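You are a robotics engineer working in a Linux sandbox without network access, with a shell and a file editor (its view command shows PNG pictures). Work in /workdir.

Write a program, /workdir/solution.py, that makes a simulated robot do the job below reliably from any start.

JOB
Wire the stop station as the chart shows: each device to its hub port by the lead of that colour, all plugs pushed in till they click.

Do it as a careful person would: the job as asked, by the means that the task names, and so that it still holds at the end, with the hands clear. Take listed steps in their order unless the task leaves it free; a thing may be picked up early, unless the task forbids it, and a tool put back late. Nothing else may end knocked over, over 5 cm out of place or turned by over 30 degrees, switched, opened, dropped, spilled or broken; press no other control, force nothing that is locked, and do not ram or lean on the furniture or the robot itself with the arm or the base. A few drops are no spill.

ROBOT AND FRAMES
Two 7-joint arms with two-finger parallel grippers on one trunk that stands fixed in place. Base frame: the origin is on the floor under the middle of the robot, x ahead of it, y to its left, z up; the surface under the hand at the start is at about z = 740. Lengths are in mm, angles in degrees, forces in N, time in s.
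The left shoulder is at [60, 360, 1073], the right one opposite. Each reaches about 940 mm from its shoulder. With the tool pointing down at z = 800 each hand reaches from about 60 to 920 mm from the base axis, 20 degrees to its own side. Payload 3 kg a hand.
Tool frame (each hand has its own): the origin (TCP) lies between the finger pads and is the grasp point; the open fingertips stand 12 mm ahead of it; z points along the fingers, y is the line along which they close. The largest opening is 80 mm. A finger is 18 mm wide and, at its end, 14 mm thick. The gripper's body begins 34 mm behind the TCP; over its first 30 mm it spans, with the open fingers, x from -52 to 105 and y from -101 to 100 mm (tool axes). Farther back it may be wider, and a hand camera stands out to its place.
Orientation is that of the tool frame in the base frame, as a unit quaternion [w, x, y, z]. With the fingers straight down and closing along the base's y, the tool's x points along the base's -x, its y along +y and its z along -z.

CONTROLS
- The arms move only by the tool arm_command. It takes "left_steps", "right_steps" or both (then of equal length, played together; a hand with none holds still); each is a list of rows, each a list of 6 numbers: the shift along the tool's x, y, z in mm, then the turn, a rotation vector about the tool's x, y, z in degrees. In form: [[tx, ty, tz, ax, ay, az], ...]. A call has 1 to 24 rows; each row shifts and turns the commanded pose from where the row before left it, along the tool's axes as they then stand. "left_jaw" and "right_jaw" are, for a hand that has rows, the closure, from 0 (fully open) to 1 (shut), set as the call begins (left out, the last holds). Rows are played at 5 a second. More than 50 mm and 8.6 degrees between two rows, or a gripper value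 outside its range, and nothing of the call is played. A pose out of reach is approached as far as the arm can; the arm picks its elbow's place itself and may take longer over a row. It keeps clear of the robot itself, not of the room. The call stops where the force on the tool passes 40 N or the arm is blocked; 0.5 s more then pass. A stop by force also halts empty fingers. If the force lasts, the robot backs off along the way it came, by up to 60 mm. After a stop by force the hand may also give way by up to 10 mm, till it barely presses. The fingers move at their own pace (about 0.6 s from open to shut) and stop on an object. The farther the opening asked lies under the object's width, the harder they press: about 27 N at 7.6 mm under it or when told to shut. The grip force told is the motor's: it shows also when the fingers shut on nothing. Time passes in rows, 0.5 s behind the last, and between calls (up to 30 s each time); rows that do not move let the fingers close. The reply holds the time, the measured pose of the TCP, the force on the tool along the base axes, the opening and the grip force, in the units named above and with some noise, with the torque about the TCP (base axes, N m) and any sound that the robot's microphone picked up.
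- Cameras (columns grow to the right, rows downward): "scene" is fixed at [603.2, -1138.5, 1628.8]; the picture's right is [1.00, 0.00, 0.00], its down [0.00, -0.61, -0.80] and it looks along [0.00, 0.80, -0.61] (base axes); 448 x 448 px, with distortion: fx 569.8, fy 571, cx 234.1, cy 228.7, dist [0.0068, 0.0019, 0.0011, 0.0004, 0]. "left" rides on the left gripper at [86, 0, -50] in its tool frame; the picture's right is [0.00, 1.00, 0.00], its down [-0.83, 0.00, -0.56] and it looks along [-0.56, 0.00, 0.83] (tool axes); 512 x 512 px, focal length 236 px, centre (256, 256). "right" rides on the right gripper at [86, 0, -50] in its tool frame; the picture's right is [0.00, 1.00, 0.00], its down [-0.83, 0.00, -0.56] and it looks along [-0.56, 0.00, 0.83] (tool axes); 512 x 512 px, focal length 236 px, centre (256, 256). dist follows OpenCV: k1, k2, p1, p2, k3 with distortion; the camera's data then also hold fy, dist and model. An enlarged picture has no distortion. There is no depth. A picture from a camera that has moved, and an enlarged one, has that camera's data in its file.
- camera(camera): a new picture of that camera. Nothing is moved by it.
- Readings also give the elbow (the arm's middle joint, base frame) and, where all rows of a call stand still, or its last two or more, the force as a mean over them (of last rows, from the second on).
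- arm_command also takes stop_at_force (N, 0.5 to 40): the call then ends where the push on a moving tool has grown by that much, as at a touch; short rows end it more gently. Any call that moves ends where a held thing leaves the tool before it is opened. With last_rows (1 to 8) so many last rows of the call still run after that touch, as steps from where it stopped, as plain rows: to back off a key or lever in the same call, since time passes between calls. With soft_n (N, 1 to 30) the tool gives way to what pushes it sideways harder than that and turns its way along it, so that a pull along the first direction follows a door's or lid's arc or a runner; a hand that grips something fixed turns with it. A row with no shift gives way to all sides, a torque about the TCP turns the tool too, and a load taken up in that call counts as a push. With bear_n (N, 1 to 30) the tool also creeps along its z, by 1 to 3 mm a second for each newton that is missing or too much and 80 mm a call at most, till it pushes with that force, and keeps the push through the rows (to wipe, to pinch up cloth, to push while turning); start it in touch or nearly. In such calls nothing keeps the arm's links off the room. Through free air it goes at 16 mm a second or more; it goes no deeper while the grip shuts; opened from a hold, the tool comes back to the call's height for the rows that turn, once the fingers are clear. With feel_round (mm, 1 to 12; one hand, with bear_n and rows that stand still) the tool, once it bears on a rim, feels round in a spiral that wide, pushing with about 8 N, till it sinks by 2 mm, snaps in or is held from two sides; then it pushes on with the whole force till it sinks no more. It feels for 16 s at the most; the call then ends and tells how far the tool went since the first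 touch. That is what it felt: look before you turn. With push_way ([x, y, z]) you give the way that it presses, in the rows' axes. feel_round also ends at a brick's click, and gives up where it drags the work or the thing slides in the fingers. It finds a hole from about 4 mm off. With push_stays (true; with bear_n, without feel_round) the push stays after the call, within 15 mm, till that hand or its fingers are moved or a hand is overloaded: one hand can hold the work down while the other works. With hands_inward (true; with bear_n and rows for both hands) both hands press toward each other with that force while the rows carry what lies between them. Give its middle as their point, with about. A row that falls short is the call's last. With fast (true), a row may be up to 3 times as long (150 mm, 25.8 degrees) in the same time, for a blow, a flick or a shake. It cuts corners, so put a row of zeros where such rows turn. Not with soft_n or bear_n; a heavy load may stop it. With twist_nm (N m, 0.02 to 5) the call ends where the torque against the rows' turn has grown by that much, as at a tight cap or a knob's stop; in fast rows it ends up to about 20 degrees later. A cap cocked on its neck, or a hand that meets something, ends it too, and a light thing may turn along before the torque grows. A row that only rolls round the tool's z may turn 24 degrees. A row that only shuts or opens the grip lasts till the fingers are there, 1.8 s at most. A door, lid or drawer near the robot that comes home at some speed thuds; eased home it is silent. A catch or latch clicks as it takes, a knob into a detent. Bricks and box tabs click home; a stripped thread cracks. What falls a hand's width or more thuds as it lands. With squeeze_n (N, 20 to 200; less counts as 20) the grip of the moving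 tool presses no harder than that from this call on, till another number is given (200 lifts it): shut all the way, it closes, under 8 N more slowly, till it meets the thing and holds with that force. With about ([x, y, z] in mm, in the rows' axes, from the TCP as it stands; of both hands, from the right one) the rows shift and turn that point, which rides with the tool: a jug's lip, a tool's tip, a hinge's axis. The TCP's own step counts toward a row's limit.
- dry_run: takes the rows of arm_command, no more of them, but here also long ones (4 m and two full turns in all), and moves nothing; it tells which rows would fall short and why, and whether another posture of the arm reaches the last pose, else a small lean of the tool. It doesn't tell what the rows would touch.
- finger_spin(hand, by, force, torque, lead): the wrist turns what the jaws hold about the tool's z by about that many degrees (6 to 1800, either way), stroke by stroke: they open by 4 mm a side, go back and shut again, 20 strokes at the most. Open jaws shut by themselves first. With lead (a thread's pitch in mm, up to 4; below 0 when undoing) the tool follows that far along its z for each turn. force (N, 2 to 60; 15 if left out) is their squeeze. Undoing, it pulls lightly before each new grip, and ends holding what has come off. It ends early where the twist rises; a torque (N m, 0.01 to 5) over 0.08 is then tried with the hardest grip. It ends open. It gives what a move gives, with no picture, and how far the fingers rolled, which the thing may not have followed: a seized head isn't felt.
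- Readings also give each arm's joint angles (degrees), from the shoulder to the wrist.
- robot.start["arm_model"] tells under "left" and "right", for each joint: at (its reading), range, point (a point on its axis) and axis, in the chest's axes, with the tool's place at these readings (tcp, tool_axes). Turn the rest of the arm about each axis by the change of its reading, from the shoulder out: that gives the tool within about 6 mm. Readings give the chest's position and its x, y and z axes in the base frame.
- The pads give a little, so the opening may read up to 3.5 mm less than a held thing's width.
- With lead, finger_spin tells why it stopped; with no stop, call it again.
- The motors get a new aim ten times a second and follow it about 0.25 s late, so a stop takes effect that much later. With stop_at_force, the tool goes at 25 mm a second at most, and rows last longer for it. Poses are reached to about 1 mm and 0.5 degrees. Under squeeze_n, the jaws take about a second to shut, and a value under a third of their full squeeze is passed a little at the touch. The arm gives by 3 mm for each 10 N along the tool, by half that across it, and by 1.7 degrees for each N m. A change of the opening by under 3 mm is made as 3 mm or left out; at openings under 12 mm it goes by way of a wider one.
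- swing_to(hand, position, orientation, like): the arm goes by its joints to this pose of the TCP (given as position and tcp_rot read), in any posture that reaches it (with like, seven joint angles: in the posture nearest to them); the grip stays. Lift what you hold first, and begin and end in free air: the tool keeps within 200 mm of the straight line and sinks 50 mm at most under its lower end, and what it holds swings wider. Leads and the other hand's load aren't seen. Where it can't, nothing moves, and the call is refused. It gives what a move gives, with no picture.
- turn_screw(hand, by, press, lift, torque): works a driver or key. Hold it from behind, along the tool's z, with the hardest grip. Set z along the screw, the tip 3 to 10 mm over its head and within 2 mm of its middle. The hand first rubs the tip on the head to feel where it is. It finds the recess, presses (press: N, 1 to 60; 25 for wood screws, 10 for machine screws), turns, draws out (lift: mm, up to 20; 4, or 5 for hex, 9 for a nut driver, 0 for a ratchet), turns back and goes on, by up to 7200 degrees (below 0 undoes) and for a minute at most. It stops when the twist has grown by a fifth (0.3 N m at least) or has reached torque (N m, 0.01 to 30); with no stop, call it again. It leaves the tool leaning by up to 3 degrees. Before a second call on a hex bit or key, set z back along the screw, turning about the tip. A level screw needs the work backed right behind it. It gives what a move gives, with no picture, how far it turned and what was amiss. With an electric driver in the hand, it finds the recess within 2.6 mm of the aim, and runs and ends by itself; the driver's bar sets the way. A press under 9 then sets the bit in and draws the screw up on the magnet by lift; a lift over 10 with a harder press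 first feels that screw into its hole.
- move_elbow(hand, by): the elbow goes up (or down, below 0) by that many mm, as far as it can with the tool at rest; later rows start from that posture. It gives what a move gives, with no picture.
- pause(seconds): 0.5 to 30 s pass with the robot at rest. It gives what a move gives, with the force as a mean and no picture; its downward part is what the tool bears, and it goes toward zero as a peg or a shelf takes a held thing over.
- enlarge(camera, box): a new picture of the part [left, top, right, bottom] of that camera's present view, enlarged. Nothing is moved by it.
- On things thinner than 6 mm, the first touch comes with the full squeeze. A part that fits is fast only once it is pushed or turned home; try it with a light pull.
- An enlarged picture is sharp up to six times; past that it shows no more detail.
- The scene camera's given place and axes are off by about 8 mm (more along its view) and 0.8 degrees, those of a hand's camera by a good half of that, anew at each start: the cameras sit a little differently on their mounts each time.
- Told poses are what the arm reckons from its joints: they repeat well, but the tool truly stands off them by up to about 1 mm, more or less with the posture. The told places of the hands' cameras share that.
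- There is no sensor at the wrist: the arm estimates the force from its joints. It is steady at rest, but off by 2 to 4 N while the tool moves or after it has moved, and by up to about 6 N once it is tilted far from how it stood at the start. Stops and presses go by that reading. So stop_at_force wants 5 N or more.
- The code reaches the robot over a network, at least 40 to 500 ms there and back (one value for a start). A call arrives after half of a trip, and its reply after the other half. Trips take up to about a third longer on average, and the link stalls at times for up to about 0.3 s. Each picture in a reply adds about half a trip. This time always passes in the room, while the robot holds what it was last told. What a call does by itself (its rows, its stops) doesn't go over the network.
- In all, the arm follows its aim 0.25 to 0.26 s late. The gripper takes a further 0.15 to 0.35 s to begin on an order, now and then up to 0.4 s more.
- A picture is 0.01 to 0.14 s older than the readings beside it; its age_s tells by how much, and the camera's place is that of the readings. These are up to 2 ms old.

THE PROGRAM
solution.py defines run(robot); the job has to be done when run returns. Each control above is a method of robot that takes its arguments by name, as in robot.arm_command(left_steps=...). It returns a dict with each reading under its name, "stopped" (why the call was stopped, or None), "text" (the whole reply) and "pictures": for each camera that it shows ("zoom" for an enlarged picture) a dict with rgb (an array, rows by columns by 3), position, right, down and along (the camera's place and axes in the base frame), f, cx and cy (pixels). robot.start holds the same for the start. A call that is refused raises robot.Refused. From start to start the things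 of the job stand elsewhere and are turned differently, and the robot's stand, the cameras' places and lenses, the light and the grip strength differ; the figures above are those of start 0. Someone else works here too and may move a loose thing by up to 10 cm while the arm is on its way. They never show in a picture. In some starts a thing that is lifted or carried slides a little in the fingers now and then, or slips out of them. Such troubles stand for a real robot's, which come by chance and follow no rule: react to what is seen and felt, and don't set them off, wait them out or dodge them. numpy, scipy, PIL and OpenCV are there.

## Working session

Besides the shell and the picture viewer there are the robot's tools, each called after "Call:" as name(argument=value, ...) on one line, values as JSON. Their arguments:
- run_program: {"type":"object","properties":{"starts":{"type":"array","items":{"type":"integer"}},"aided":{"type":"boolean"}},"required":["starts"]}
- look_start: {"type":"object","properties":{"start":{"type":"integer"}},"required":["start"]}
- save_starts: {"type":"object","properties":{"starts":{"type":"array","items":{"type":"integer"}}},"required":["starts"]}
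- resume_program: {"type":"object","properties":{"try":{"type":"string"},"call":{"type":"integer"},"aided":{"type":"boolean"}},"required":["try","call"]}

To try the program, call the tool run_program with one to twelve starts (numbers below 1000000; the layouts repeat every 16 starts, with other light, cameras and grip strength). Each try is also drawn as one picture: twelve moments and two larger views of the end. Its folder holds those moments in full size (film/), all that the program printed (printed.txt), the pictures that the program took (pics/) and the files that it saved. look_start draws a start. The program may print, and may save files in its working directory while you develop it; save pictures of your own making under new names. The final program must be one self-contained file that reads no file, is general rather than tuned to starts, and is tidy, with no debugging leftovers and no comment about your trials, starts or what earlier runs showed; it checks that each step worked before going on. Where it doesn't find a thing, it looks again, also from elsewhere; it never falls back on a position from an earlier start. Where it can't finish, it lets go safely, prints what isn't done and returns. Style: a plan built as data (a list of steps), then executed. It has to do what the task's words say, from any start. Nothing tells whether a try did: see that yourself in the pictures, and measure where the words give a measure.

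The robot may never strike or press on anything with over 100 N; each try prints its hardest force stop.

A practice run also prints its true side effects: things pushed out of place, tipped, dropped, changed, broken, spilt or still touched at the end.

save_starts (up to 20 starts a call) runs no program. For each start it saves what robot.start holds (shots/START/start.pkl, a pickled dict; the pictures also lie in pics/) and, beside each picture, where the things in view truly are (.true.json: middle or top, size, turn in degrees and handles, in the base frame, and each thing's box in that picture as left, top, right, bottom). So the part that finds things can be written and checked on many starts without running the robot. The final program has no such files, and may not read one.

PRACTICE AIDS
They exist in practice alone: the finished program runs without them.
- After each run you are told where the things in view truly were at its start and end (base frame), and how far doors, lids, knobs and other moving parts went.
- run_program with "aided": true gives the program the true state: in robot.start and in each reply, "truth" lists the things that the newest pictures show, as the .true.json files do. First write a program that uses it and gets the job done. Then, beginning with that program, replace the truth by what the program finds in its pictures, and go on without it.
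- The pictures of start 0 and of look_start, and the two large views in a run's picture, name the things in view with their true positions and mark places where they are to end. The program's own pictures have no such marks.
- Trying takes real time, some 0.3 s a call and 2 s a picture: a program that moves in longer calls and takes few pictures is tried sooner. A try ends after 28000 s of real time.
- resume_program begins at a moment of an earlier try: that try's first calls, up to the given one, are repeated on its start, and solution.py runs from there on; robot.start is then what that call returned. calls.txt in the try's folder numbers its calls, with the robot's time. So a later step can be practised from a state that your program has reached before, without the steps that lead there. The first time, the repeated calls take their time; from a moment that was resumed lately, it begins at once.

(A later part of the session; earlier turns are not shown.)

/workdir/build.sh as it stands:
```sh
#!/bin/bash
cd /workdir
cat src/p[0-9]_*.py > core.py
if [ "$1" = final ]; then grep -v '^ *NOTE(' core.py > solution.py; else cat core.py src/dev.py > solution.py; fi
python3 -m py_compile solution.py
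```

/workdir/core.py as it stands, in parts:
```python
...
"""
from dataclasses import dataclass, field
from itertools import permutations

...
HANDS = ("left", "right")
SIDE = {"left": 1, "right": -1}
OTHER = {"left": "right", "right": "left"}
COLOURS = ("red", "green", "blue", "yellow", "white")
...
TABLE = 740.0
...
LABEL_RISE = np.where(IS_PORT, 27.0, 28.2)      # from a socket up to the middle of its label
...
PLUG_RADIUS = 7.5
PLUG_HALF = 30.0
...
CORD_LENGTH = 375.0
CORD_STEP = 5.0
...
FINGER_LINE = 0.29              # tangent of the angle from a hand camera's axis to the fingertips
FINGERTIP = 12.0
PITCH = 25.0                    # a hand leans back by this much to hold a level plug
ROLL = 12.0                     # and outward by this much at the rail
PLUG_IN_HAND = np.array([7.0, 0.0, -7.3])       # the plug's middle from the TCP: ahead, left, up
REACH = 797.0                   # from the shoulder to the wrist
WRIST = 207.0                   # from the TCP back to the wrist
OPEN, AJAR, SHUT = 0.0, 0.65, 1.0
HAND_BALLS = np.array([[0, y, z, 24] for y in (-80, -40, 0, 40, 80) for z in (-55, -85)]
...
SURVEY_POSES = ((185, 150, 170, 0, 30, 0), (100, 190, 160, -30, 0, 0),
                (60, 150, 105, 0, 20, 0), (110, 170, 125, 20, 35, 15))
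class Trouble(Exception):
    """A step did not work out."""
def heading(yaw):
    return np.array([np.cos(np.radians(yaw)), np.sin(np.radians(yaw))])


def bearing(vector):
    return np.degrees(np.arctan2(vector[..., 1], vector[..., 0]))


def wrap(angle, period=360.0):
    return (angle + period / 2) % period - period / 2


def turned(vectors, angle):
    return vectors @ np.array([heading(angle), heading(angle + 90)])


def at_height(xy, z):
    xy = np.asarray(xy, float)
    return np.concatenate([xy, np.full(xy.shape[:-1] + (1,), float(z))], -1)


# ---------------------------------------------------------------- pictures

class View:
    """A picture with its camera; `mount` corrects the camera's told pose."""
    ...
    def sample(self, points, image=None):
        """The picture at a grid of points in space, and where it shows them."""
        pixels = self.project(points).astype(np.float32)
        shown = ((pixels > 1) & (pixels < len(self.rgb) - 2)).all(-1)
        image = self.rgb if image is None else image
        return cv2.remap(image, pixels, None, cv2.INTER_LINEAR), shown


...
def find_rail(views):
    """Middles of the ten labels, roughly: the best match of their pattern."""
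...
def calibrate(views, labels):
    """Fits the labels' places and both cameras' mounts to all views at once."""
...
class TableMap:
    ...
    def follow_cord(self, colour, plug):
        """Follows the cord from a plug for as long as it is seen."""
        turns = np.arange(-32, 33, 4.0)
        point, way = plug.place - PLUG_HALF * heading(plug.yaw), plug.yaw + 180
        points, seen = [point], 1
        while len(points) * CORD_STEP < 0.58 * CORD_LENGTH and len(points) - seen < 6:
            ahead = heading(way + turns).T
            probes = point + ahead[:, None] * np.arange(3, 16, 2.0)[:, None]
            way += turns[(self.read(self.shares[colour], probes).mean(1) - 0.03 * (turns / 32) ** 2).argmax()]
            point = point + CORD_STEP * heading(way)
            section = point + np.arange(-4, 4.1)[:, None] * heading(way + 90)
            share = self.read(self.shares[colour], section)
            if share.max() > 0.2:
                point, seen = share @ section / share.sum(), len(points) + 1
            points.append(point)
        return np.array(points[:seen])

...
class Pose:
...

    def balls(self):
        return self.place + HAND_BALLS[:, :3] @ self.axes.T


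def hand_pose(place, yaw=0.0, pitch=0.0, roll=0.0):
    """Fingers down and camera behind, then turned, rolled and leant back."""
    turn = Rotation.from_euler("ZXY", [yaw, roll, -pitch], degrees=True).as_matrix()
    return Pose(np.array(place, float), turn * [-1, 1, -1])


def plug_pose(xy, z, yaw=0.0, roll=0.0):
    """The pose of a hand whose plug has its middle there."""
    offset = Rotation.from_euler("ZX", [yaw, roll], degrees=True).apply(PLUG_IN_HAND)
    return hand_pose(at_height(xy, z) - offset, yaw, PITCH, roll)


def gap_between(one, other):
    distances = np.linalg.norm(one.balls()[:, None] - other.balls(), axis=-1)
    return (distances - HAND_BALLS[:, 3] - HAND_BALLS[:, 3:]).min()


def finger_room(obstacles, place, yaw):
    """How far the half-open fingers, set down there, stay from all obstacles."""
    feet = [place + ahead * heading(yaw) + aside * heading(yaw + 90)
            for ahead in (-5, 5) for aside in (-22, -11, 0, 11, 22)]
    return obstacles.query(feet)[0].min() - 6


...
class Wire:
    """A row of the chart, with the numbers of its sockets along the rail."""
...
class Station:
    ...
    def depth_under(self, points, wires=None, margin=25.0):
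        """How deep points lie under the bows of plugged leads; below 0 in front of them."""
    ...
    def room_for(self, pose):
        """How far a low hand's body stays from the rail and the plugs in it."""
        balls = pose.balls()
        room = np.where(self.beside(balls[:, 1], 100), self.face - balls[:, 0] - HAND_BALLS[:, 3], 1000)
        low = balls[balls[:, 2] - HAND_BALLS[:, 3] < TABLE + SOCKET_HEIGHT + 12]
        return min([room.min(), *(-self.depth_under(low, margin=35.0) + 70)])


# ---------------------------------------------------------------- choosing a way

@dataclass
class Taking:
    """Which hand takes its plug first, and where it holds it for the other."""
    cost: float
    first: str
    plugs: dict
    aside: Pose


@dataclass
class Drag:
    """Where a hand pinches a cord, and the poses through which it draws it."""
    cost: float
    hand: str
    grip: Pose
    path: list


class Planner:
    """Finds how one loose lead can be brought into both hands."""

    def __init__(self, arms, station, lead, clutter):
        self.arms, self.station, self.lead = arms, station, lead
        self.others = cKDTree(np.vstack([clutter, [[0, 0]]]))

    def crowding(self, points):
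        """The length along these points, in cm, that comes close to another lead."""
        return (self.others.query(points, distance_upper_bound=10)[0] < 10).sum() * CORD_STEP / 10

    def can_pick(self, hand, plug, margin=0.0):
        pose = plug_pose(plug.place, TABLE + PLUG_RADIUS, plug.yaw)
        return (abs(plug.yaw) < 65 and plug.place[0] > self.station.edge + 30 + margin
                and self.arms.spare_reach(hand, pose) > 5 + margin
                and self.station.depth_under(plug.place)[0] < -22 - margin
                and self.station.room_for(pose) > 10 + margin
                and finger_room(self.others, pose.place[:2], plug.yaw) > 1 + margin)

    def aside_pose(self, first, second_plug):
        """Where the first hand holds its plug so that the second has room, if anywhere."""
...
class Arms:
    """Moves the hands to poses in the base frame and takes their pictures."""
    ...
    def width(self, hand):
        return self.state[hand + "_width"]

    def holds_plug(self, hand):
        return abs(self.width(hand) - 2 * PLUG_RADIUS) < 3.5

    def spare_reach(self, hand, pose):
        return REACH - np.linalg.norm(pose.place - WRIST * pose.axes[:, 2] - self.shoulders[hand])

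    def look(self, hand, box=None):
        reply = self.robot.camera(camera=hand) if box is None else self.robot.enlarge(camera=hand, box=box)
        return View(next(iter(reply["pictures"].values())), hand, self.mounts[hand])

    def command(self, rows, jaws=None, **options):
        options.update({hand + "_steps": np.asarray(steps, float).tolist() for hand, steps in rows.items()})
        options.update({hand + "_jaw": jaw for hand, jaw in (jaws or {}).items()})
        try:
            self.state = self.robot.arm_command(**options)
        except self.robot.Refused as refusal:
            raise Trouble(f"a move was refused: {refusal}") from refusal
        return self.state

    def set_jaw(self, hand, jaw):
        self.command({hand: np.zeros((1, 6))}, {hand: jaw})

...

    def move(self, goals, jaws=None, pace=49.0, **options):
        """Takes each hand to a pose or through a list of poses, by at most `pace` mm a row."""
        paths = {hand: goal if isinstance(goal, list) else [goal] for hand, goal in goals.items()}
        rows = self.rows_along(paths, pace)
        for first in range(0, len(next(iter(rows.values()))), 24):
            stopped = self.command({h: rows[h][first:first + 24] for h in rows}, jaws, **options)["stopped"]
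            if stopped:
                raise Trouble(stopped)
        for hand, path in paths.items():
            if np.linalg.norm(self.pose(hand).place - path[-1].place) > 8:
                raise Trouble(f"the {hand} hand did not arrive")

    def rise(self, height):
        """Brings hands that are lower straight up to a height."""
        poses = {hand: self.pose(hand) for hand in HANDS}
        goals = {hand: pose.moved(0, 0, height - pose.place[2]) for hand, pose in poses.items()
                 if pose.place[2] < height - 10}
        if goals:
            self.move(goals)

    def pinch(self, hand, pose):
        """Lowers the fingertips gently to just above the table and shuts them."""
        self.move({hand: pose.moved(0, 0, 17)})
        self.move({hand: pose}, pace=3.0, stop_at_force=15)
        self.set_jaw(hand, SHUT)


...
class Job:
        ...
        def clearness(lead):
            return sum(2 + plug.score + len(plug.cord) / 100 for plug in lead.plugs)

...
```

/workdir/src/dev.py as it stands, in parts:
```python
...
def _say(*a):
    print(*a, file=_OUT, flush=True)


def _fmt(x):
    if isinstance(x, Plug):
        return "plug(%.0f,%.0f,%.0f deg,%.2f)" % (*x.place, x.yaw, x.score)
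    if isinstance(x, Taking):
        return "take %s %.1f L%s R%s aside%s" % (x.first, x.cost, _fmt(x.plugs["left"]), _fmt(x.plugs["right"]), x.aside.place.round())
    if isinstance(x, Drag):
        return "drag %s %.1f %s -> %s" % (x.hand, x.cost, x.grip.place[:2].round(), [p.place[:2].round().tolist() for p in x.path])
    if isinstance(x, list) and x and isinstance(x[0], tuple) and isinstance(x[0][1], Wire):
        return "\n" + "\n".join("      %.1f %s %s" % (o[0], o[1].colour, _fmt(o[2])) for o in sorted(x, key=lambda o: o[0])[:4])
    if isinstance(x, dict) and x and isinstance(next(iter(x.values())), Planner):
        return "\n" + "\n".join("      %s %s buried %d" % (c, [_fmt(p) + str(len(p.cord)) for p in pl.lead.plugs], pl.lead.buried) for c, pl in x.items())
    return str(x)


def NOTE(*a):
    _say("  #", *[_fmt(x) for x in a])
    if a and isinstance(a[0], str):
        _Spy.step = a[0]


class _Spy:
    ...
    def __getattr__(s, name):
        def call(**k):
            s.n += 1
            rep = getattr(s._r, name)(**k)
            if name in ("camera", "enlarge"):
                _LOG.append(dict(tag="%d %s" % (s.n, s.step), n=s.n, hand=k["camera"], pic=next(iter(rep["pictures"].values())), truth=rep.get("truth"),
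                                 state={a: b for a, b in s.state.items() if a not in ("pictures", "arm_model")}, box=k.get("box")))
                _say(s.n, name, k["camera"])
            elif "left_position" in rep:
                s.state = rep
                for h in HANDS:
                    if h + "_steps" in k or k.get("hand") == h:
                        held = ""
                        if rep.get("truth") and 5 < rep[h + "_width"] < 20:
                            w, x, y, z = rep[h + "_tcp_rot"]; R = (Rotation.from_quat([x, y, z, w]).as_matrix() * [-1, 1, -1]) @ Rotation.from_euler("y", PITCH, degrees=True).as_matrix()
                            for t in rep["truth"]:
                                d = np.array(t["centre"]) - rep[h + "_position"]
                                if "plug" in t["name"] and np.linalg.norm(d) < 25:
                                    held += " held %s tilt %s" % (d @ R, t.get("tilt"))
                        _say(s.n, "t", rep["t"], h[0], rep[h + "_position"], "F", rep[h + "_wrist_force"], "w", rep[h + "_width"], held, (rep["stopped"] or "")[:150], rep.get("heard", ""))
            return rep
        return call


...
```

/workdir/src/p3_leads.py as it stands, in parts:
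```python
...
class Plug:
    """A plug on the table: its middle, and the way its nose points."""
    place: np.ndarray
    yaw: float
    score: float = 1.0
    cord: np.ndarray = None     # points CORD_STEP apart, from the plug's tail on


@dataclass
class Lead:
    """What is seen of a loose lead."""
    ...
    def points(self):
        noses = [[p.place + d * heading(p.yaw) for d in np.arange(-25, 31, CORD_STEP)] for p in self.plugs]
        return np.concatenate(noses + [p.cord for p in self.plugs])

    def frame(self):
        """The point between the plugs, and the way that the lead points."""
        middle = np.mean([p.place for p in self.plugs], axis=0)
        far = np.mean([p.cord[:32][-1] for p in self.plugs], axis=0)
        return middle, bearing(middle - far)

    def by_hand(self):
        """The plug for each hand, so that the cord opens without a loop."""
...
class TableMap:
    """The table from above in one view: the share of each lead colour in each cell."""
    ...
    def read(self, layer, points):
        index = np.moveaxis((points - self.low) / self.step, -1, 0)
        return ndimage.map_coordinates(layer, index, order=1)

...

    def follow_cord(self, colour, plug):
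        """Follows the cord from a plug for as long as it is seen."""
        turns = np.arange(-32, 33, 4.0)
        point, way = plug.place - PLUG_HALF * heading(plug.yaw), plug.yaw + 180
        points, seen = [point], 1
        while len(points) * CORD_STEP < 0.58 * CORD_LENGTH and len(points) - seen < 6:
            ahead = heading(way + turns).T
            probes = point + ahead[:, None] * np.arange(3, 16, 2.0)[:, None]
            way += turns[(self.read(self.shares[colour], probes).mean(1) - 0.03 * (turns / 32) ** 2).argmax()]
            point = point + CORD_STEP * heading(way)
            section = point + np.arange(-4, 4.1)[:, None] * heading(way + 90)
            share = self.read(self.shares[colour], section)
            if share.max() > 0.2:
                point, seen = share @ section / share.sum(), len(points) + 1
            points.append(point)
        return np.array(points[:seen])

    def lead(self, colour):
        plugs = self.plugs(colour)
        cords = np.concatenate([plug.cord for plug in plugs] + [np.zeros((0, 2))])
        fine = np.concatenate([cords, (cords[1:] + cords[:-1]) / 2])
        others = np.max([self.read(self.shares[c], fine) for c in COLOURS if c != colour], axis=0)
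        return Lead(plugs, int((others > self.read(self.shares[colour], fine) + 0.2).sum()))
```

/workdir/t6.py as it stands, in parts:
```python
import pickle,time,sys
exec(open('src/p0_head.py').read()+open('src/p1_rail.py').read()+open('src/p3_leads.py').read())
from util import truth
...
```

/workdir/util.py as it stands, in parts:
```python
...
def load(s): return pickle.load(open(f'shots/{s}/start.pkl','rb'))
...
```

```bash
cd /workdir && python3 - <<'E'
s=open('src/p4_station.py').read()
a=s.index('# ---------------------------------------------------------------- choosing a way')
s=s[:a]
s=s.replace('''def finger_room(obstacles, place, yaw):
    """How far the half-open fingers, set down there, stay from all obstacles."""
    feet = [place + ahead * heading(yaw) + aside * heading(yaw + 90)
            for ahead in (-5, 5) for aside in (-22, -11, 0, 11, 22)]
    return obstacles.query(feet)[0].min() - 6
''','''def finger_room(obstacles, place, yaw, opening):
    """How far the fingers, set down there, stay from all obstacles."""
    feet = [[ahead, aside] for ahead in (-4, 4) for aside in np.linspace(-1, 1, 5) * (opening / 2 + 8)]
    return obstacles.query(place + turned(np.array(feet), yaw))[0].min() - 6
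''')
s+='''# ---------------------------------------------------------------- choosing a way

@dataclass
class Taking:
    """Which hand takes its plug first, and where it holds it for the other."""
    cost: float
    first: str
    plugs: dict
    aside: Pose


@dataclass
class Drag:
    """The pose at which a hand pinches a cord, and those through which it draws it."""
    cost: float
    hand: str
    path: list


class Planner:
    """Finds how one loose lead can be brought into both hands."""

    def __init__(self, arms, station, lead, own, clutter, other_plugs=()):
        self.arms, self.station, self.lead = arms, station, lead
        self.own, self.others = point_tree(own), point_tree(clutter)
        self.other_plugs = point_tree([plug.place for plug in other_plugs])

    def crowding(self, points):
        """The length along each row of points, in cm, that comes close to another lead."""
        return (self.others.query(points, distance_upper_bound=10)[0] < 10).sum(-1) * CORD_STEP / 10

    def grips(self, hand, plug, partner=None, margin=0.0):
        """Poses in which the hand can take a plug, the straightest first."""
        if plug.place[0] < self.station.edge + 12 + 2 * margin or self.station.depth_under(plug.place)[0] > -margin:
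            return
        for yaw in plug.yaw + np.array([0, 7, -7, 14, -14]):
            pose = plug_pose(plug.place, TABLE + PLUG_RADIUS, yaw)
            feet = pose.place[:2], yaw, PLUG_OPENING
            if (abs(yaw) < 70 - margin and self.arms.spare_reach(hand, pose) > 3 + margin
                    and finger_room(self.others, *feet) > margin / 2
                    and (partner is None or finger_room(point_tree(partner.points()), *feet) > PLUG_RADIUS)
                    and self.other_plugs.query(plug.place - CAMERA_FOOT * heading(yaw))[0] > 40
                    and self.station.room_for(pose) > 8 + margin / 2):
                yield pose

    def aside_pose(self, first, other_grip, other_plug):
        """Where the first hand holds its plug so that the other has room, if anywhere."""
        side, yaw = SIDE[first], np.clip(other_plug.yaw, -35, 35)
        for back, out in ((70, 175), (110, 165), (30, 190), (150, 155), (70, 215)):
            place = other_plug.place + turned(np.array([-back, side * out]), yaw)
            pose = plug_pose(place, TABLE + 40, yaw, -side * ASIDE_ROLL)
            if (self.arms.spare_reach(first, pose) > 10 and self.station.room_for(pose) > 10
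                    and self.station.depth_under(place)[0] < 20 and place[0] > self.station.edge - 40
                    and gap_between(pose, other_grip) > 28):
                return pose
        return None

    def taking(self, plugs, margin=0.0):
        """The best way to take these two plugs where they lie, if there is one."""
        grips = {}
        for hand in HANDS:
            grips[hand] = next(self.grips(hand, plugs[hand], plugs[OTHER[hand]], margin), None)
            if grips[hand] is None:
                return None
        options = []
        for first in HANDS:
            second = plugs[OTHER[first]]
            aside = self.aside_pose(first, grips[OTHER[first]], second)
            if aside is not None:
                bend = second.place - 185 * heading(second.yaw)
                swept = np.linspace(bend, np.linspace(plugs[first].place, aside.place[:2], 4)[1:], 36, axis=1)
                rolled = second.place + 20 * SIDE[OTHER[first]] * heading(second.yaw + 90)
                tight = max(0, 12 - finger_room(self.others, rolled, second.yaw, PLUG_OPENING))
                far = max(0, 40 - self.arms.spare_reach(OTHER[first], grips[OTHER[first]]))
                near_edge = max(0, self.station.edge + 70 - second.place[0])
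                cost = 0.4 * self.crowding(swept).sum() + 0.15 * tight + 0.03 * far + 0.03 * near_edge
                options.append(Taking(cost, first, plugs, aside))
        return min(options, key=lambda option: option.cost, default=None)

    def cord_grips(self, plug):
        """Spots where a plug's cord can be pinched, as (length from the plug, place, yaw, room)."""
        own = self.lead.points()
        for index in range(6, len(plug.cord) - 2):
            place, yaw = plug.cord[index], bearing(plug.cord[index - 2] - plug.cord[index + 2])
            offset = own - place
            apart = own[(np.abs(offset @ heading(yaw + 90)) > 9) & (np.linalg.norm(offset, axis=1) > 19)]
            room = min(finger_room(self.others, place, yaw, CORD_OPENING),
                       finger_room(point_tree(apart), place, yaw, CORD_OPENING) + 3)
            if (room > 3 and place[0] > self.station.edge + 8 and self.station.depth_under(place)[0] < 5
                    and self.station.room_for(hand_pose(at_height(place, CORD_GRIP), yaw)) > 10):
                yield index * CORD_STEP, place, yaw, room

    def dragging(self, cost, places, yaws):
        """A drag through these places by the nearer hand, if that reaches them."""
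        hand = "left" if places[0][1] + places[-1][1] > 0 else "right"
        easiest = np.mean(yaws) + 35 * SIDE[hand]
        path = [hand_pose(at_height(place, CORD_GRIP), yaw + wrap(easiest, 180) - easiest)
                for place, yaw in zip(places, yaws)]
        if all(self.arms.spare_reach(hand, pose) > 5 and self.station.room_for(pose) > 10 for pose in path):
            return Drag(cost, hand, path)
        return None

    def parting(self):
        """A drag that draws one plug away from the other."""
        middle, _ = self.lead.frame()
        options = []
        for plug in self.lead.plugs:
            outward = heading(plug.yaw + 90) * np.sign((plug.place - middle) @ heading(plug.yaw + 90))
            crowded = self.crowding(plug.points() + 45 * outward)
            options += [self.dragging(3 + 0.02 * length + crowded, [place, place + 40 * outward], [yaw, yaw])
                        for length, place, yaw, _ in self.cord_grips(plug) if length < 130]
        return min(filter(None, options), key=lambda option: option.cost, default=None)

    def towing(self, margin):
        """The best drag by the cord's middle that leaves both plugs fit to be taken."""
        grips = [(0.025 * abs(length - CORD_LENGTH / 2) + 0.3 * max(0, 10 - room), *place, yaw)
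                 for plug in self.lead.plugs for length, place, yaw, room in self.cord_grips(plug)]
        if not grips:
            return None
        grip_cost, *place, grip_yaw = min(grips)
        middle, yaw = self.lead.frame()
        hitches, turns = trailer_tracks(np.array(place), middle)
        points = self.lead.points()[::2] - place
        costs = 3 + grip_cost + 0.008 * np.linalg.norm(np.diff(hitches, axis=1), axis=2).sum(1)
        costs += 0.015 * np.abs(wrap(yaw + turns[:, -1])) + 0.015 * np.abs(turns[:, -1])
        costs += 0.02 * np.maximum(0, self.station.edge - hitches[:, -1, 0])
        for stage, weight in ((3, 0.6), (6, 0.6), (9, 0.6), (-1, 2.5)):
            costs += weight * self.crowding(np.array([hitch + turned(points, turn) for hitch, turn
                                                      in zip(hitches[:, stage], turns[:, stage])]))
        best = None
        for index in np.argsort(costs):
            if best and costs[index] > best.cost:
                break
            turn = turns[index, -1]
            goal = hitches[index, -1] + turned(middle - place, turn)
            taking = self.taking({hand: Plug(goal + 26 * SIDE[hand] * heading(yaw + turn + 90), wrap(yaw + turn))
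                                  for hand in HANDS}, margin)
            drag = taking and self.dragging(costs[index] + taking.cost + 0.3 * (20 - margin),
                                            hitches[index], grip_yaw + turns[index])
            if drag and (best is None or drag.cost < best.cost):
                best = drag
        return best

    def ways(self):
        """What can be done with the lead as it lies."""
        plugs = self.lead.plugs
        taking = self.taking(self.lead.by_hand()) if len(plugs) == 2 else None
        if not plugs or taking and taking.cost < 3:
            return [taking]
        if len(plugs) == 2 and point_tree(plugs[0].points()).query(plugs[1].points())[0].min() < 38:
            return [taking, self.parting() or self.towing(20.0)]
        return [taking, self.towing(20.0) or self.towing(8.0)]


def trailer_tracks(hitch, axle):
    """Ways to pull a hitch, and how a trailer turns along each of them."""
    tracks = []
    for way, length, back in product(range(0, 360, 15), range(0, 361, 45), (0, 50, 100)):
        if length or (back and not way):
            corner = hitch + length * heading(way)
            along = np.linspace(0, length + back, 13)
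            tracks.append(corner - np.outer(np.maximum(length - along, 0), heading(way))
                          - np.outer(np.maximum(along - length, 0), [1, 0]))
    tracks, bar = np.array(tracks), np.linalg.norm(axle - hitch)
    yaws, axles, pulled = [], axle, np.ones(len(tracks), bool)
    for hitches in tracks.swapaxes(0, 1):
        pulled &= np.linalg.norm(axles - hitches, axis=1) > bar - 2
        yaws.append(bearing(axles - hitches))
        axles = hitches + bar * heading(yaws[-1]).T
    yaws = np.unwrap(yaws, period=360, axis=0).T
    return tracks[pulled], (yaws - yaws[:, :1])[pulled]
'''
open('src/p4_station.py','w').write(s)

s=open('src/p0_head.py').read()
s=s.replace("from itertools import permutations","from itertools import product")
s=s.replace("PLUG_IN_HAND = np.array([7.0, 0.0, -7.3])","ASIDE_ROLL = 22.0               # and by this much to make room for the other hand\nPLUG_IN_HAND = np.array([7.0, 0.0, -8.0])")
s=s.replace("FINGERTIP = 12.0\n","CORD_GRIP = TABLE + 13.4        # height of the TCP with the fingertips just off the table\nCAMERA_FOOT = 120.0             # from a held plug back to where the camera comes lowest\n")
s=s.replace("OPEN, AJAR, SHUT = 0.0, 0.65, 1.0","WIDE_OPEN, PLUG_OPENING, CORD_OPENING, SHUT = 80.0, 29.0, 20.0, 0.0")
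s=s.replace('''# ---------------------------------------------------------------- pictures''','''def point_tree(points):
    """For distances to these points on the table, of which there may be none."""
    return cKDTree(np.vstack([np.reshape(points, (-1, 2)), [[-1000, 0]]]))


# ---------------------------------------------------------------- pictures''')
open('src/p0_head.py','w').write(s)

s=open('src/p3_leads.py').read()
s=s.replace('''from the plug's tail on
''','''from the plug's tail on

    def points(self):
        return self.place + np.outer(np.arange(-25, 31, CORD_STEP), heading(self.yaw))
''')
s=s.replace('''        noses = [[p.place + d * heading(p.yaw) for d in np.arange(-25, 31, CORD_STEP)] for p in self.plugs]
        return np.concatenate(noses + [p.cord for p in self.plugs])''','''        return np.concatenate([np.zeros((0, 2))] + [part for p in self.plugs for part in (p.points(), p.cord)])''')
open('src/p3_leads.py','w').write(s)

s=open('src/p1_rail.py').read()
s+='''

def find_edge(views, face):
    """The x of the table's front edge, or of the nearest part of the table that is seen."""
    xs = np.arange(face - 480, face - 200, 2.0)
    edges = []
    for view in views:
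        grid = np.stack(np.meshgrid(xs, view.place[1] + np.arange(-250, 251, 5.0), indexing="ij"), -1)
        rgb, shown = view.sample(at_height(grid, TABLE))
        seen = shown.all(1)
        profile = np.log(np.median(rgb[seen], axis=1) + 5)
        change = np.linalg.norm(ndimage.gaussian_filter1d(profile, 1.5, axis=0, order=1), axis=1)
        edges.append(xs[seen][change.argmax() if change.max() > 0.012 else 0])
    return max(edges)
'''
open('src/p1_rail.py','w').write(s)

s=open('src/p5_arms.py').read()
s=s.replace("def command(self, rows, jaws=None, **options):","def command(self, rows, openings=None, **options):")
s=s.replace('''{hand + "_jaw": jaw for hand, jaw in (jaws or {}).items()}''','''{hand + "_jaw": 1 - opening / WIDE_OPEN for hand, opening in (openings or {}).items()}''')
s=s.replace('''    def set_jaw(self, hand, jaw):
        self.command({hand: np.zeros((1, 6))}, {hand: jaw})''','''    def set_opening(self, hand, opening):
        self.command({hand: np.zeros((1, 6))}, {hand: opening})''')
s=s.replace("def move(self, goals, jaws=None,","def move(self, goals, openings=None,").replace("for h in rows}, jaws, **options)","for h in rows}, openings, **options)")
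a=s.index('    def pinch')
s=s[:a]+'''    def lower(self, hand, pose):
        """Brings the hand down to a pose, the last stretch gently."""
        self.move({hand: pose.moved(0, 0, 17)}, pace=20.0)
        self.move({hand: pose}, pace=3.0, stop_at_force=15)

    def let_go(self, hand):
        """Opens the fingers a little and draws them back along their length."""
        self.set_opening(hand, PLUG_OPENING - 3)
        pose = self.pose(hand)
        self.move({hand: pose.moved(*(-70 * pose.axes[:, 2]))}, pace=30.0)
'''
open('src/p5_arms.py','w').write(s)
E
cat > src/p6_job.py <<'E'


# ---------------------------------------------------------------- the job

class Job:
    """The steps of the plan, and what they have found out so far."""

    def __init__(self, robot):
        self.arms = Arms(robot)
        self.station = None
        self.wires = []
        self.setbacks = Counter()           # by a lead's colour and the kind of way that was tried
        self.wire = self.way = None         # the lead in work, and what is being done with it
        self.way_back = {}                  # for a hand with a plug, the poses that lay it down again
        self.seats = {}                     # for a hand, the pose in which its plug clicked in

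    def open_wires(self):
        return [wire for wire in self.wires if wire not in self.station.wired]

    def look_with_both(self, x, y, apart, z, yaw=0, pitch=0, roll=0):
        self.arms.rise(TABLE + 150)
        self.arms.move({hand: hand_pose([x, y + side * apart, z], side * yaw, pitch, side * roll)
                        for hand, side in SIDE.items()}, dict.fromkeys(HANDS, WIDE_OPEN))
        return [self.arms.look(hand) for hand in HANDS]

    def overview(self, face, middle):
        return self.look_with_both(face - 240, middle + 20, 220, TABLE + 300)

    def survey(self):
        """Finds the sockets, the table's edge and the cameras' true mounts."""
        views = self.look_with_both(540, 0, 220, TABLE + 270)
        labels = find_rail(views)
        face, middle = labels[:, 0].mean(), labels[[0, -1], 1].mean()
        for back, apart, height, *angles in SURVEY_POSES:
            views += self.look_with_both(face - back, middle, apart, TABLE + height, *angles)
        self.arms.mounts, labels = calibrate(views, labels)
        edge = find_edge(self.overview(face, middle), face)
        self.station = Station(labels - np.outer(LABEL_RISE, [0, 0, 1]), edge)
        NOTE(self.station.face, self.station.sockets[4], edge)

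    def read_chart(self):
        self.look_with_both(self.station.face - 140, 0, 150, TABLE + 340, 0, 48)
        self.wires = [Wire("yellow", 0, 3), Wire("green", 1, 5), Wire("red", 7, 2), Wire("blue", 8, 4), Wire("white", 9, 6)]

    def planners(self, maps, colours):
        """A planner for each of these leads, from the map that shows it best."""
        leads = {colour: max((m.lead(colour) for m in maps), key=Lead.clearness) for colour in colours}
        covered = {colour: np.concatenate([m.covered(colour) for m in maps]) for colour in COLOURS}
        covered.update({colour: np.concatenate([covered[colour], lead.points()]) for colour, lead in leads.items()})
        return {colour: Planner(self.arms, self.station, lead, covered[colour],
                                np.concatenate([covered[c] for c in COLOURS if c != colour]),
                                [plug for c in leads if c != colour for plug in leads[c].plugs])
                for colour, lead in leads.items()}

    def scan(self):
        station = self.station
        maps = [TableMap(view, station, [station.edge - 90, view.place[1] - 480],
                         [station.face + 60, view.place[1] + 480], 1.5)
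                for view in self.overview(station.face, station.middle)]
        return self.planners(maps, [wire.colour for wire in self.open_wires()])

    def close_look(self, hand, place):
        return TableMap(self.arms.look(hand), self.station, place - 140, place + 140, 1.0)

    def lay_out(self):
        """Chooses the handiest lead and draws it to where both hands can take its plugs."""
        for _ in range(6):
            planners = self.scan()
            options = []
            for wire in self.open_wires():
                planner = planners[wire.colour]
                covers = sum((self.station.depth_under(other.lead.points(), [wire]) > 0).sum()
                             for other in planners.values() if other is not planner)
                extra = 5 * min(planner.lead.buried, 4) + 0.02 * covers - 6 * (wire is self.wire)
                options += [(way.cost + extra + 5 * self.setbacks[wire.colour, type(way)], wire, way)
                            for way in planner.ways() if way]
            NOTE(options, planners)
            if not options:
                break
            _, self.wire, self.way = min(options, key=lambda option: option[0])
            if isinstance(self.way, Taking):
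                return
            self.draw(self.way, planners[self.wire.colour])
        raise Trouble("no lead lies where it can be taken")

    def waiting_pose(self, hand, other_ys):
        y = max([SIDE[hand] * y + 420 for y in other_ys] + [240])
        return hand_pose([self.station.face - 260, SIDE[hand] * y, TABLE + 260])

    def draw(self, drag, planner):
        """Pinches the cord and draws it along the table."""
        arms, hand, grip = self.arms, drag.hand, drag.path[0]
        waiting = self.waiting_pose(OTHER[hand], [pose.place[1] for pose in drag.path])
        arms.move({hand: grip.moved(0, 0, 85), OTHER[hand]: waiting}, {hand: CORD_OPENING})
        seen = self.close_look(hand, grip.place[:2]).covered(self.wire.colour)
        near = seen[np.linalg.norm(seen - grip.place[:2], axis=1) < 10]
        if len(near) < 25 or np.percentile(planner.own.query(seen)[0], 85) > 9:
            raise Trouble(f"the {self.wire.colour} lead has moved")
        shift = at_height(near.mean(0) - grip.place[:2], 0)
        arms.lower(hand, grip.moved(*shift))
        arms.set_opening(hand, SHUT)
        if not 1 < arms.width(hand) < 7:
            raise Trouble(f"the {self.wire.colour} cord was missed")
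        arms.move({hand: [pose.moved(*shift) for pose in drag.path[1:]]}, pace=12.0)
        arms.let_go(hand)

    def find_plug(self, hand, plug):
        """Looks at a plug from close by; gives it as it lies now, and the poses to take it."""
        arms, colour = self.arms, self.wire.colour
        hover = plug_pose(plug.place - 15 * heading(plug.yaw), TABLE + 85, np.clip(plug.yaw, -60, 60))
        if self.way_back:
            self.make_room(OTHER[hand], hover)
        arms.move({hand: hover}, {hand: PLUG_OPENING})
        planner = self.planners([self.close_look(hand, plug.place)], [colour])[colour]
        held = arms.pose(OTHER[hand]).place[:2]
        seen = sorted((p for p in planner.lead.plugs if np.linalg.norm(p.place - held) > 70),
                      key=lambda p: np.linalg.norm(p.place - plug.place))
        NOTE(plug, *seen)
        if not seen:
            raise Trouble(f"the {colour} plug is not seen")
        return seen[0], list(planner.grips(hand, *seen, margin=-3.0))

    def make_room(self, hand, other_pose):
        """Moves the hand that holds a plug out of the way of a pose; tells whether it had to."""
        pose = start = self.arms.pose(hand)
        while gap_between(pose, other_pose) < 6:
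            pose = pose.moved(*(12 * SIDE[hand] * start.axes[:2, 1]), 2)
        if pose is not start:
            self.arms.move({hand: pose}, pace=15.0)
        return pose is not start

    def pick(self, hand, grip):
        self.arms.lower(hand, grip)
        self.arms.set_opening(hand, SHUT)
        if not self.arms.holds_plug(hand):
            raise Trouble(f"the {self.wire.colour} plug was missed")
        self.way_back[hand] = [grip]

    def take_first_plug(self):
        """Takes one plug and holds it aside."""
        arms, hand = self.arms, self.way.first
        plug = self.way.plugs[hand]
        arms.move({hand: plug_pose(plug.place, TABLE + 130, plug.yaw),
                   OTHER[hand]: self.waiting_pose(OTHER[hand], [plug.place[1]])}, {hand: PLUG_OPENING})
        seen, grips = self.find_plug(hand, plug)
        if np.linalg.norm(seen.place - plug.place) > 15 or not grips:
            raise Trouble(f"the {self.wire.colour} lead has moved")
        self.pick(hand, grips[0])
        arms.move({hand: [grips[0].moved(0, 0, 12), self.way.aside]}, pace=14.0)
        self.way_back[hand] = [self.way.aside, grips[0].moved(0, 0, 20), grips[0]]

    def take_second_plug(self):
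        """Takes the other plug, wherever the cord has left it."""
        first = self.way.first
        hand, plug = OTHER[first], self.way.plugs[OTHER[first]]
        for _ in range(5):
            seen, grips = self.find_plug(hand, plug)
            moved, plug = np.linalg.norm(seen.place - plug.place), seen
            if not grips:
                break
            clear = [grip for grip in grips if gap_between(grip, self.arms.pose(first)) >= 6]
            if not clear:
                self.make_room(first, grips[0])
            elif moved < 12:
                self.pick(hand, clear[0])
                return
        raise Trouble(f"the second {self.wire.colour} plug does not lie free")

    def socket_of(self, hand):
        return self.station.sockets[(min if hand == "left" else max)(self.wire.device, self.wire.port)]

    def door_pose(self, hand, back=0.0, out=0.0, up=0.0):
        """The hand with its plug's nose just before its socket."""
        x, y, z = self.socket_of(hand)
        return plug_pose([x - PLUG_HALF - 6 - back, y + SIDE[hand] * out], z + up, 0, -SIDE[hand] * ROLL)

    def hub_hand(self):
        return "left" if self.wire.port < self.wire.device else "right"

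    def check_held(self):
        if not all(self.arms.holds_plug(hand) for hand in self.way_back if hand not in self.seats):
            raise Trouble(f"a {self.wire.colour} plug has slipped out")

    def carry_to_rail(self):
        arms, hand = self.arms, self.hub_hand()
        span = self.socket_of("left")[1] - self.socket_of("right")[1]
        goals = {hand: self.door_pose(hand, 10, 0, 50),
                 OTHER[hand]: self.door_pose(OTHER[hand], 20, max(0, 235 - span), 40)}
        arms.move({h: [arms.pose(h).at_height(TABLE + 100), goals[h]] for h in HANDS}, pace=25.0)
        self.check_held()

    def plug_in(self, hand):
        """Feels the plug into its socket and pushes till it clicks."""
        arms, door = self.arms, self.door_pose(hand)
        for attempt in range(3):
            arms.move({hand: door}, pace=20.0)
            self.check_held()
            NOTE(arms.look(hand) and "")
            reply = arms.command({hand: np.zeros((4, 6))}, bear_n=22, feel_round=5 + 3 * attempt,
                                 push_way=door.axes[0].tolist())
            NOTE(arms.pose(hand).place - door.place)
            if "snap" in reply.get("heard", ""):
                self.seats[hand] = arms.pose(hand)
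                arms.let_go(hand)
                return
            arms.move({hand: arms.pose(hand).moved(-20, 0, 0)}, pace=10.0)
        raise Trouble(f"the {self.wire.colour} plug does not click in")

    def plug_into_hub(self):
        self.plug_in(self.hub_hand())

    def plug_into_device(self):
        hub_hand = self.hub_hand()
        hand = OTHER[hub_hand]
        self.arms.move({hub_hand: self.waiting_pose(hub_hand, [self.socket_of(hand)[1]])})
        self.arms.move({hand: self.door_pose(hand, 5, 0, 30)}, pace=30.0)
        self.plug_in(hand)
        self.station.wired.append(self.wire)
        self.wire, self.way, self.way_back, self.seats = None, None, {}, {}

    def unplug(self, hand):
        """Takes a plug that is in its socket and pulls it out."""
        arms, seat = self.arms, self.seats.pop(hand)
        other = OTHER[hand]
        arms.move({hand: seat.moved(*(-70 * seat.axes[:, 2])), other: self.door_pose(other, 20, 35, 60)},
                  {hand: PLUG_OPENING - 3}, pace=30.0)
        arms.move({hand: seat}, pace=8.0, stop_at_force=15)
        arms.set_opening(hand, SHUT)
        arms.move({hand: seat.moved(-30, 0, 0)}, pace=4.0)

    def recover(self):
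        """Lays the lead in work back where it was taken, and frees the hands."""
        arms = self.arms
        if self.way:
            self.setbacks[self.wire.colour, type(self.way)] += 1
        for hand in list(self.seats):
            self.unplug(hand)
        way_back, self.way_back, self.way = self.way_back, {}, None
        holding = [hand for hand in way_back if arms.holds_plug(hand)]
        for hand in HANDS:
            if hand not in holding:
                arms.let_go(hand)
                ys = [pose.place[1] for h in holding for pose in way_back[h] + [arms.pose(h)]]
                arms.move({hand: [arms.pose(hand).moved(0, 0, 40), self.waiting_pose(hand, ys)]})
        if len(way_back) == 2 and holding:
            arms.move({h: [arms.pose(h).at_height(TABLE + 100), way_back[h][0].at_height(TABLE + 100),
                           way_back[h][0].moved(0, 0, 17)] for h in holding}, pace=20.0)
        for hand in reversed(holding):
            arms.move({hand: way_back[hand][:-1] + [way_back[hand][-1].moved(0, 0, 17)]}, pace=14.0)
            arms.lower(hand, way_back[hand][-1])
            arms.let_go(hand)
            arms.move({hand: self.waiting_pose(hand, [way_back[h][-1].place[1] for h in holding if h != hand])})

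    def inspect(self):
        self.look_with_both(self.station.face - 170, self.station.middle, 150, TABLE + 200, 0, 15)


WIRING = [Job.lay_out, Job.take_first_plug, Job.take_second_plug, Job.carry_to_rail,
          Job.plug_into_hub, Job.plug_into_device]
PLAN = [[Job.survey], [Job.read_chart], *len(COLOURS) * [WIRING], [Job.inspect]]


def run(robot):
    job = Job(robot)
    for stage in PLAN:
        for attempt in range(4):
            try:
                for step in stage:
                    NOTE(step.__name__)
                    step(job)
                break
            except Trouble as trouble:
                NOTE("TROUBLE", step.__name__, trouble, job.arms.look("left") and job.arms.look("right") and "")
                try:
                    job.recover()
                except Trouble as trouble:
                    NOTE("TROUBLE recover", trouble)
        else:
            print("GAVE UP", len(job.station.wired))
            return
    print("DONE")
E
python3 - <<'E'
import os; os.chdir('/workdir')
s=open('src/p0_head.py').read()
s=s.replace("from dataclasses","from collections import Counter\nfrom dataclasses")
open('src/p0_head.py','w').write(s)
s=open('src/p4_station.py').read()
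s=s.replace('''    def balls(self):''','''    def at_height(self, z):
        return Pose(at_height(self.place[:2], z), self.axes)

    def balls(self):''')
open('src/p4_station.py','w').write(s)
s=open('src/p3_leads.py').read()
s=s.replace('''    def frame(self):''','''    def clearness(self):
        return sum(2 + plug.score + len(plug.cord) / 100 for plug in self.plugs)

    def frame(self):''')
open('src/p3_leads.py','w').write(s)
s=open('src/dev.py').read()
s=s.replace('''x.grip.place[:2].round(), [p.place[:2].round().tolist() for p in x.path])''','''x.path[0].place[:2].round(), [x.path[len(x.path) // 2].place[:2].round().tolist(), x.path[-1].place[:2].round().tolist()])''')
s=s.replace('''(rep["stopped"] or "")[:150], rep.get("heard", ""))''','''(rep["stopped"] or "")[:150], rep.get("heard", ""))
                if "out of reach" in rep["text"] or "would" in rep["text"]:
                    _say("SHORT", [l for l in rep["text"].split("\\n") if "reach" in l or "would" in l], rep["left_joint angles"], rep["right_joint angles"])''')
s=s.replace('''    if a and isinstance(a[0], str):''','''    if a and isinstance(a[0], str) and a[0]:''')
open('src/dev.py','w').write(s)
E
cat > t7.py <<'E'
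import pickle,time,sys,os
os.chdir('/workdir'); exec(open('core.py').read()); os.chdir('v'); exec(open('../src/dev.py').read()); os.chdir('..')
_OUT=sys.stdout
from util import truth,load
D=pickle.load(open('cal.pkl','rb'))
class R: pass
for s in map(int,sys.argv[1:]):
    L={l['tag']:l for l in pickle.load(open(f'runs/011_start{s}/log.pkl','rb'))}
    V={t:View(l['pic'],l['hand'],D[s][0][l['hand']]) for t,l in L.items()}
    r=R(); r.start=load(s); job=Job(r); lab=D[s][1]
    print(s,lab[4],'edge',find_edge([V['ol'],V['or']],lab[4][0]))
    job.station=Station(lab-np.outer(LABEL_RISE,[0,0,1]),lab[:,0].mean()-345)
    job.wires=[Wire("yellow", 0, 3), Wire("green", 1, 5), Wire("red", 7, 2), Wire("blue", 8, 4), Wire("white", 9, 6)]
    job.look_with_both=lambda *a:[V['ol'],V['or']]
    def stop(*d): raise Trouble()
    job.draw=stop
    t=time.time()
    _f=_fmt
    def NOTE(o,p): print(_fmt(o))
    try: job.lay_out()
    except Trouble: pass
    print('time',time.time()-t)
E
./build.sh; python3 t7.py 0 2 4 6 11
```

```text
0 [744.52  33.89 812.4 ] edge 404.51949280388385

      0.9 blue take left 0.0 Lplug(606,65,38 deg,0.95) Rplug(637,23,38 deg,0.93) aside[445.  93. 787.]
      1.3 yellow take left 0.0 Lplug(721,-192,4 deg,0.90) Rplug(724,-244,4 deg,0.85) aside[634. -72. 787.]
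      2.4 green take right 0.0 Lplug(554,350,9 deg,0.97) Rplug(561,298,8 deg,0.97) aside[505. 162. 787.]
      7.1 white drag left 5.7 [531. 114.] -> [[561.0, 227.0], [466.0, 244.0]]
time 2.3489694595336914
2 [744.61 133.97 812.08] edge 408.608168097221

      6.8 white drag left 4.6 [536. 281.] -> [[471.0, 263.0], [406.0, 246.0]]
      8.3 green drag left 7.7 [412. 459.] -> [[412.0, 344.0], [362.0, 279.0]]
      16.2 yellow drag left 14.4 [436.  34.] -> [[436.0, 216.0], [386.0, 349.0]]
      17.4 red drag right 6.0 [545. -68.] -> [[480.0, -134.0], [400.0, -164.0]]
time 2.717686653137207
4 [744.42  35.2  812.07] edge 406.4187859127942

      0.2 blue take left 0.0 Lplug(709,12,-6 deg,0.91) Rplug(704,-40,-6 deg,0.95) aside[647. 145. 787.]
      1.0 white take right 0.0 Lplug(623,210,-18 deg,0.94) Rplug(593,172,-52 deg,0.90) aside[495.  64. 787.]
      3.0 red take right 1.6 Lplug(600,-291,-31 deg,0.94) Rplug(573,-335,-31 deg,0.91) aside[ 443. -404.  787.]
      3.4 yellow take left 2.7 Lplug(619,-186,-22 deg,0.96) Rplug(600,-234,-22 deg,0.96) aside[595. -41. 787.]
time 1.5180957317352295
6 [745.69  35.82 812.32] edge 407.68688460622093

      0.1 blue take right 0.0 Lplug(721,18,-14 deg,0.88) Rplug(708,-33,-14 deg,0.94) aside[ 603. -137.  787.]
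      0.8 white take left 0.0 Lplug(679,167,-19 deg,0.89) Rplug(661,118,-19 deg,0.86) aside[646. 311. 787.]
      1.5 yellow take left 0.2 Lplug(604,-189,-1 deg,0.95) Rplug(602,-241,-1 deg,0.97) aside[527. -62. 787.]
      7.3 red drag right 5.7 [ 518. -322.] -> [[446.0, -322.0], [373.0, -322.0]]
time 2.534893274307251
11 [795.    35.37 811.91] edge 451.00182892775285

      0.6 blue take right 0.0 Lplug(730,133,6 deg,0.92) Rplug(733,82,7 deg,0.93) aside[671. -52. 787.]
      1.1 white take right 0.0 Lplug(669,244,-32 deg,0.94) Rplug(642,200,-31 deg,0.94) aside[509. 134. 787.]
      1.5 yellow take right 0.0 Lplug(641,-73,-33 deg,0.96) Rplug(612,-117,-33 deg,0.97) aside[ 479. -181.  787.]
      5.5 red drag right 4.6 [ 575. -316.] -> [[525.0, -277.0], [453.0, -277.0]]
time 2.167602300643921
```

```bash
cd /workdir && cat > t10.py <<'E'
exec(open('t7.py').read().split('    def stop')[0]+'''
    pl=job.scan()['white']
    for p in pl.lead.plugs: print(p.place,p.yaw,np.unwrap(bearing(np.diff(p.cord[::3],axis=0)),period=360).round(),p.cord[-1])
''')
E
python3 t10.py 4
```

```text
4 [744.42  35.2  812.07] edge 406.4187859127942
[623.49 209.71] -17.981488999586986 [158. 163. 171. 159. 168. 162. 161. 161. 162. 157. 127.  89.  50.  15.] [473.05 306.51]
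[593.41 171.64] -52.21443798800726 [121. 125. 125. 163. 167. 161. 160. 162. 162. 154. 122.  83.  45.  11.] [474.89 305.78]
```

```bash
cd /workdir && cat > t10.py <<'E'
import pickle,time,sys,os
os.chdir('/workdir'); src=open('core.py').read()
D=pickle.load(open('cal.pkl','rb'))
maps={}
for pen in (0.03,0.15,0.3,0.5):
    exec(src.replace('0.03 * (turns / 32)','%f * (turns / 32)'%pen))
    out=[]
    for s in range(12):
        if s not in maps:
            L={l['tag']:l for l in pickle.load(open(f'runs/011_start{s}/log.pkl','rb'))}
            lab=D[s][1]; st=Station(lab-np.outer(LABEL_RISE,[0,0,1]),lab[:,0].mean()-340)
            ms=[TableMap(v,st,[st.edge-90,v.place[1]-480],[st.face+60,v.place[1]+480],1.5) for v in [View(L[t]['pic'],L[t]['hand'],D[s][0][L[t]['hand']]) for t in ('ol','or')]]
            maps[s]=[(c,)+max(((m,m.lead(c)) for m in ms),key=lambda o:o[1].clearness()) for c in COLOURS]
        for c,m,lead in maps[s]:
            cs=[TableMap.follow_cord(m,c,p) for p in lead.plugs]
            if len(cs)<2 or min(map(len,cs))<44: out.append((s,c[0],[len(x) for x in cs])); continue
            d=np.linalg.norm(cs[0][34]-cs[1][41])
            if d>14: out.append((s,c[0],round(d)))
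    print(pen,out)
E
python3 t10.py
```

```text
0.03 [(0, 'r', 15), (0, 'g', [29, 30]), (0, 'b', 16), (0, 'y', 16), (1, 'r', 15), (1, 'b', 17), (2, 'r', [40, 25]), (2, 'g', [33, 23]), (2, 'b', [44, 43]), (3, 'r', 16), (3, 'b', 17), (4, 'g', [44, 43]), (4, 'b', 15), (4, 'w', 34), (5, 'g', [31, 32]), (5, 'b', 18), (6, 'r', 14), (7, 'r', 15), (7, 'b', 17), (8, 'r', 15), (9, 'b', 15), (10, 'r', 19), (10, 'b', 15), (10, 'y', [22, 27]), (10, 'w', [26]), (11, 'g', 17), (11, 'b', 16)]
0.15 [(0, 'r', 15), (0, 'g', [29, 30]), (0, 'b', [44, 33]), (0, 'y', 15), (1, 'r', 15), (1, 'b', 17), (2, 'r', [40, 25]), (2, 'g', [33, 23]), (2, 'b', [36, 43]), (3, 'r', 16), (3, 'b', 17), (4, 'g', [44, 43]), (4, 'b', 14), (4, 'w', 34), (5, 'g', [31, 32]), (5, 'b', 18), (6, 'r', 14), (7, 'r', 15), (7, 'b', 17), (8, 'r', 15), (9, 'b', 15), (10, 'r', 18), (10, 'b', [39, 32]), (10, 'y', [22, 26]), (10, 'w', [26]), (11, 'g', 17), (11, 'b', 16)]
0.3 [(0, 'r', 15), (0, 'g', [29, 30]), (0, 'b', [37, 33]), (0, 'y', 15), (1, 'r', 15), (1, 'b', 17), (2, 'r', [40, 25]), (2, 'g', [33, 23]), (2, 'b', [36, 43]), (3, 'r', 16), (3, 'b', 17), (4, 'g', [41, 43]), (4, 'w', 34), (5, 'g', [31, 32]), (5, 'b', 18), (7, 'r', 15), (7, 'b', 17), (8, 'r', 15), (9, 'b', 15), (10, 'r', 18), (10, 'b', [39, 32]), (10, 'y', [22, 26]), (10, 'w', [26]), (11, 'g', 16), (11, 'b', 15)]
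0.5 [(0, 'r', 15), (0, 'g', [29, 30]), (0, 'b', [37, 33]), (0, 'y', 15), (1, 'r', 14), (1, 'b', 16), (2, 'r', [40, 25]), (2, 'g', [33, 23]), (2, 'b', [36, 43]), (3, 'r', 16), (3, 'b', 16), (4, 'g', [41, 34]), (5, 'g', [31, 32]), (5, 'b', 18), (7, 'r', 14), (7, 'b', 17), (8, 'r', 14), (9, 'b', 15), (10, 'r', 18), (10, 'b', [39, 32]), (10, 'y', [22, 26]), (10, 'w', [26]), (11, 'g', 16), (11, 'b', 15)]
```

```bash
cd /workdir && python3 - <<'E'
s=open('src/p3_leads.py').read()
a=s.index('    def follow_cord'); b=s.index('    def lead(')
s=s[:a]+'''    def follow_cord(self, colour, plug):
        """The smoothest track along the cord from a plug to past its middle, or as far as it is seen."""
        turns = np.arange(-21, 22, 3.5)
        tracks, ways = np.array([[plug.place - PLUG_HALF * heading(plug.yaw)]]), np.array([plug.yaw + 180])
        scores, gaps = np.zeros(1), np.zeros(1)
        best_score, best = 0.0, tracks[0]
        while len(tracks) and tracks.shape[1] * CORD_STEP < 0.58 * CORD_LENGTH:
            parents, turn = np.repeat(np.arange(len(ways)), len(turns)), np.tile(turns, len(ways))
            ways = ways[parents] + turn
            points = tracks[parents, -1] + CORD_STEP * heading(ways).T
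            share = self.read(self.shares[colour], points)
            scores = scores[parents] + np.minimum(share / 0.45, 1) + 0.05 * share - 0.5 * (turn / 16) ** 2
            gaps = np.where(share > 0.2, 0, gaps[parents] + 1)
            order = np.flatnonzero(gaps < 6)
            order = order[np.argsort(-scores[order])]
            states = np.round(np.column_stack([points / 1.5, ways / 3.5])[order])
            keep = order[np.sort(np.unique(states, axis=0, return_index=True)[1])[:150]]
            tracks = np.concatenate([tracks[parents[keep]], points[keep, None]], axis=1)
            ways, scores, gaps = ways[keep], scores[keep], gaps[keep]
            if len(keep) and scores[0] > best_score + 0.3:
                best_score, best = scores[0], tracks[0]
        return best

'''+s[b:]
open('src/p3_leads.py','w').write(s)
E
./build.sh; sed -i 's/for pen in (0.03,0.15,0.3,0.5)/for pen in (0,)/' t10.py; python3 t10.py;  python3 t7.py 4
```

```text
0 [(0, 'r', 15), (0, 'g', [29, 30]), (0, 'b', 16), (1, 'b', 18), (2, 'r', [40, 27]), (2, 'g', [33, 23]), (2, 'b', [41, 34]), (3, 'r', 16), (3, 'b', 18), (3, 'y', 15), (4, 'r', 14), (4, 'b', 15), (5, 'r', 14), (5, 'g', [31, 32]), (5, 'b', 20), (6, 'r', 15), (7, 'r', 14), (7, 'b', 18), (8, 'r', 15), (8, 'b', 14), (9, 'b', 16), (10, 'r', 18), (10, 'b', [40, 44]), (10, 'y', [22, 26]), (10, 'w', [26]), (11, 'r', 15), (11, 'g', 16), (11, 'b', 17)]
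4 [744.42  35.2  812.07] edge 406.4187859127942

      0.2 blue take left 0.0 Lplug(709,12,-6 deg,0.91) Rplug(704,-40,-6 deg,0.95) aside[647. 145. 787.]
      3.0 red take right 1.6 Lplug(600,-291,-31 deg,0.94) Rplug(573,-335,-31 deg,0.91) aside[ 443. -404.  787.]
      3.4 yellow take left 2.7 Lplug(619,-186,-22 deg,0.96) Rplug(600,-234,-22 deg,0.96) aside[595. -41. 787.]
      3.6 white take right 2.6 Lplug(593,172,-52 deg,0.90) Rplug(623,210,-18 deg,0.94) aside[401. 101. 787.]
time 2.398275375366211
```

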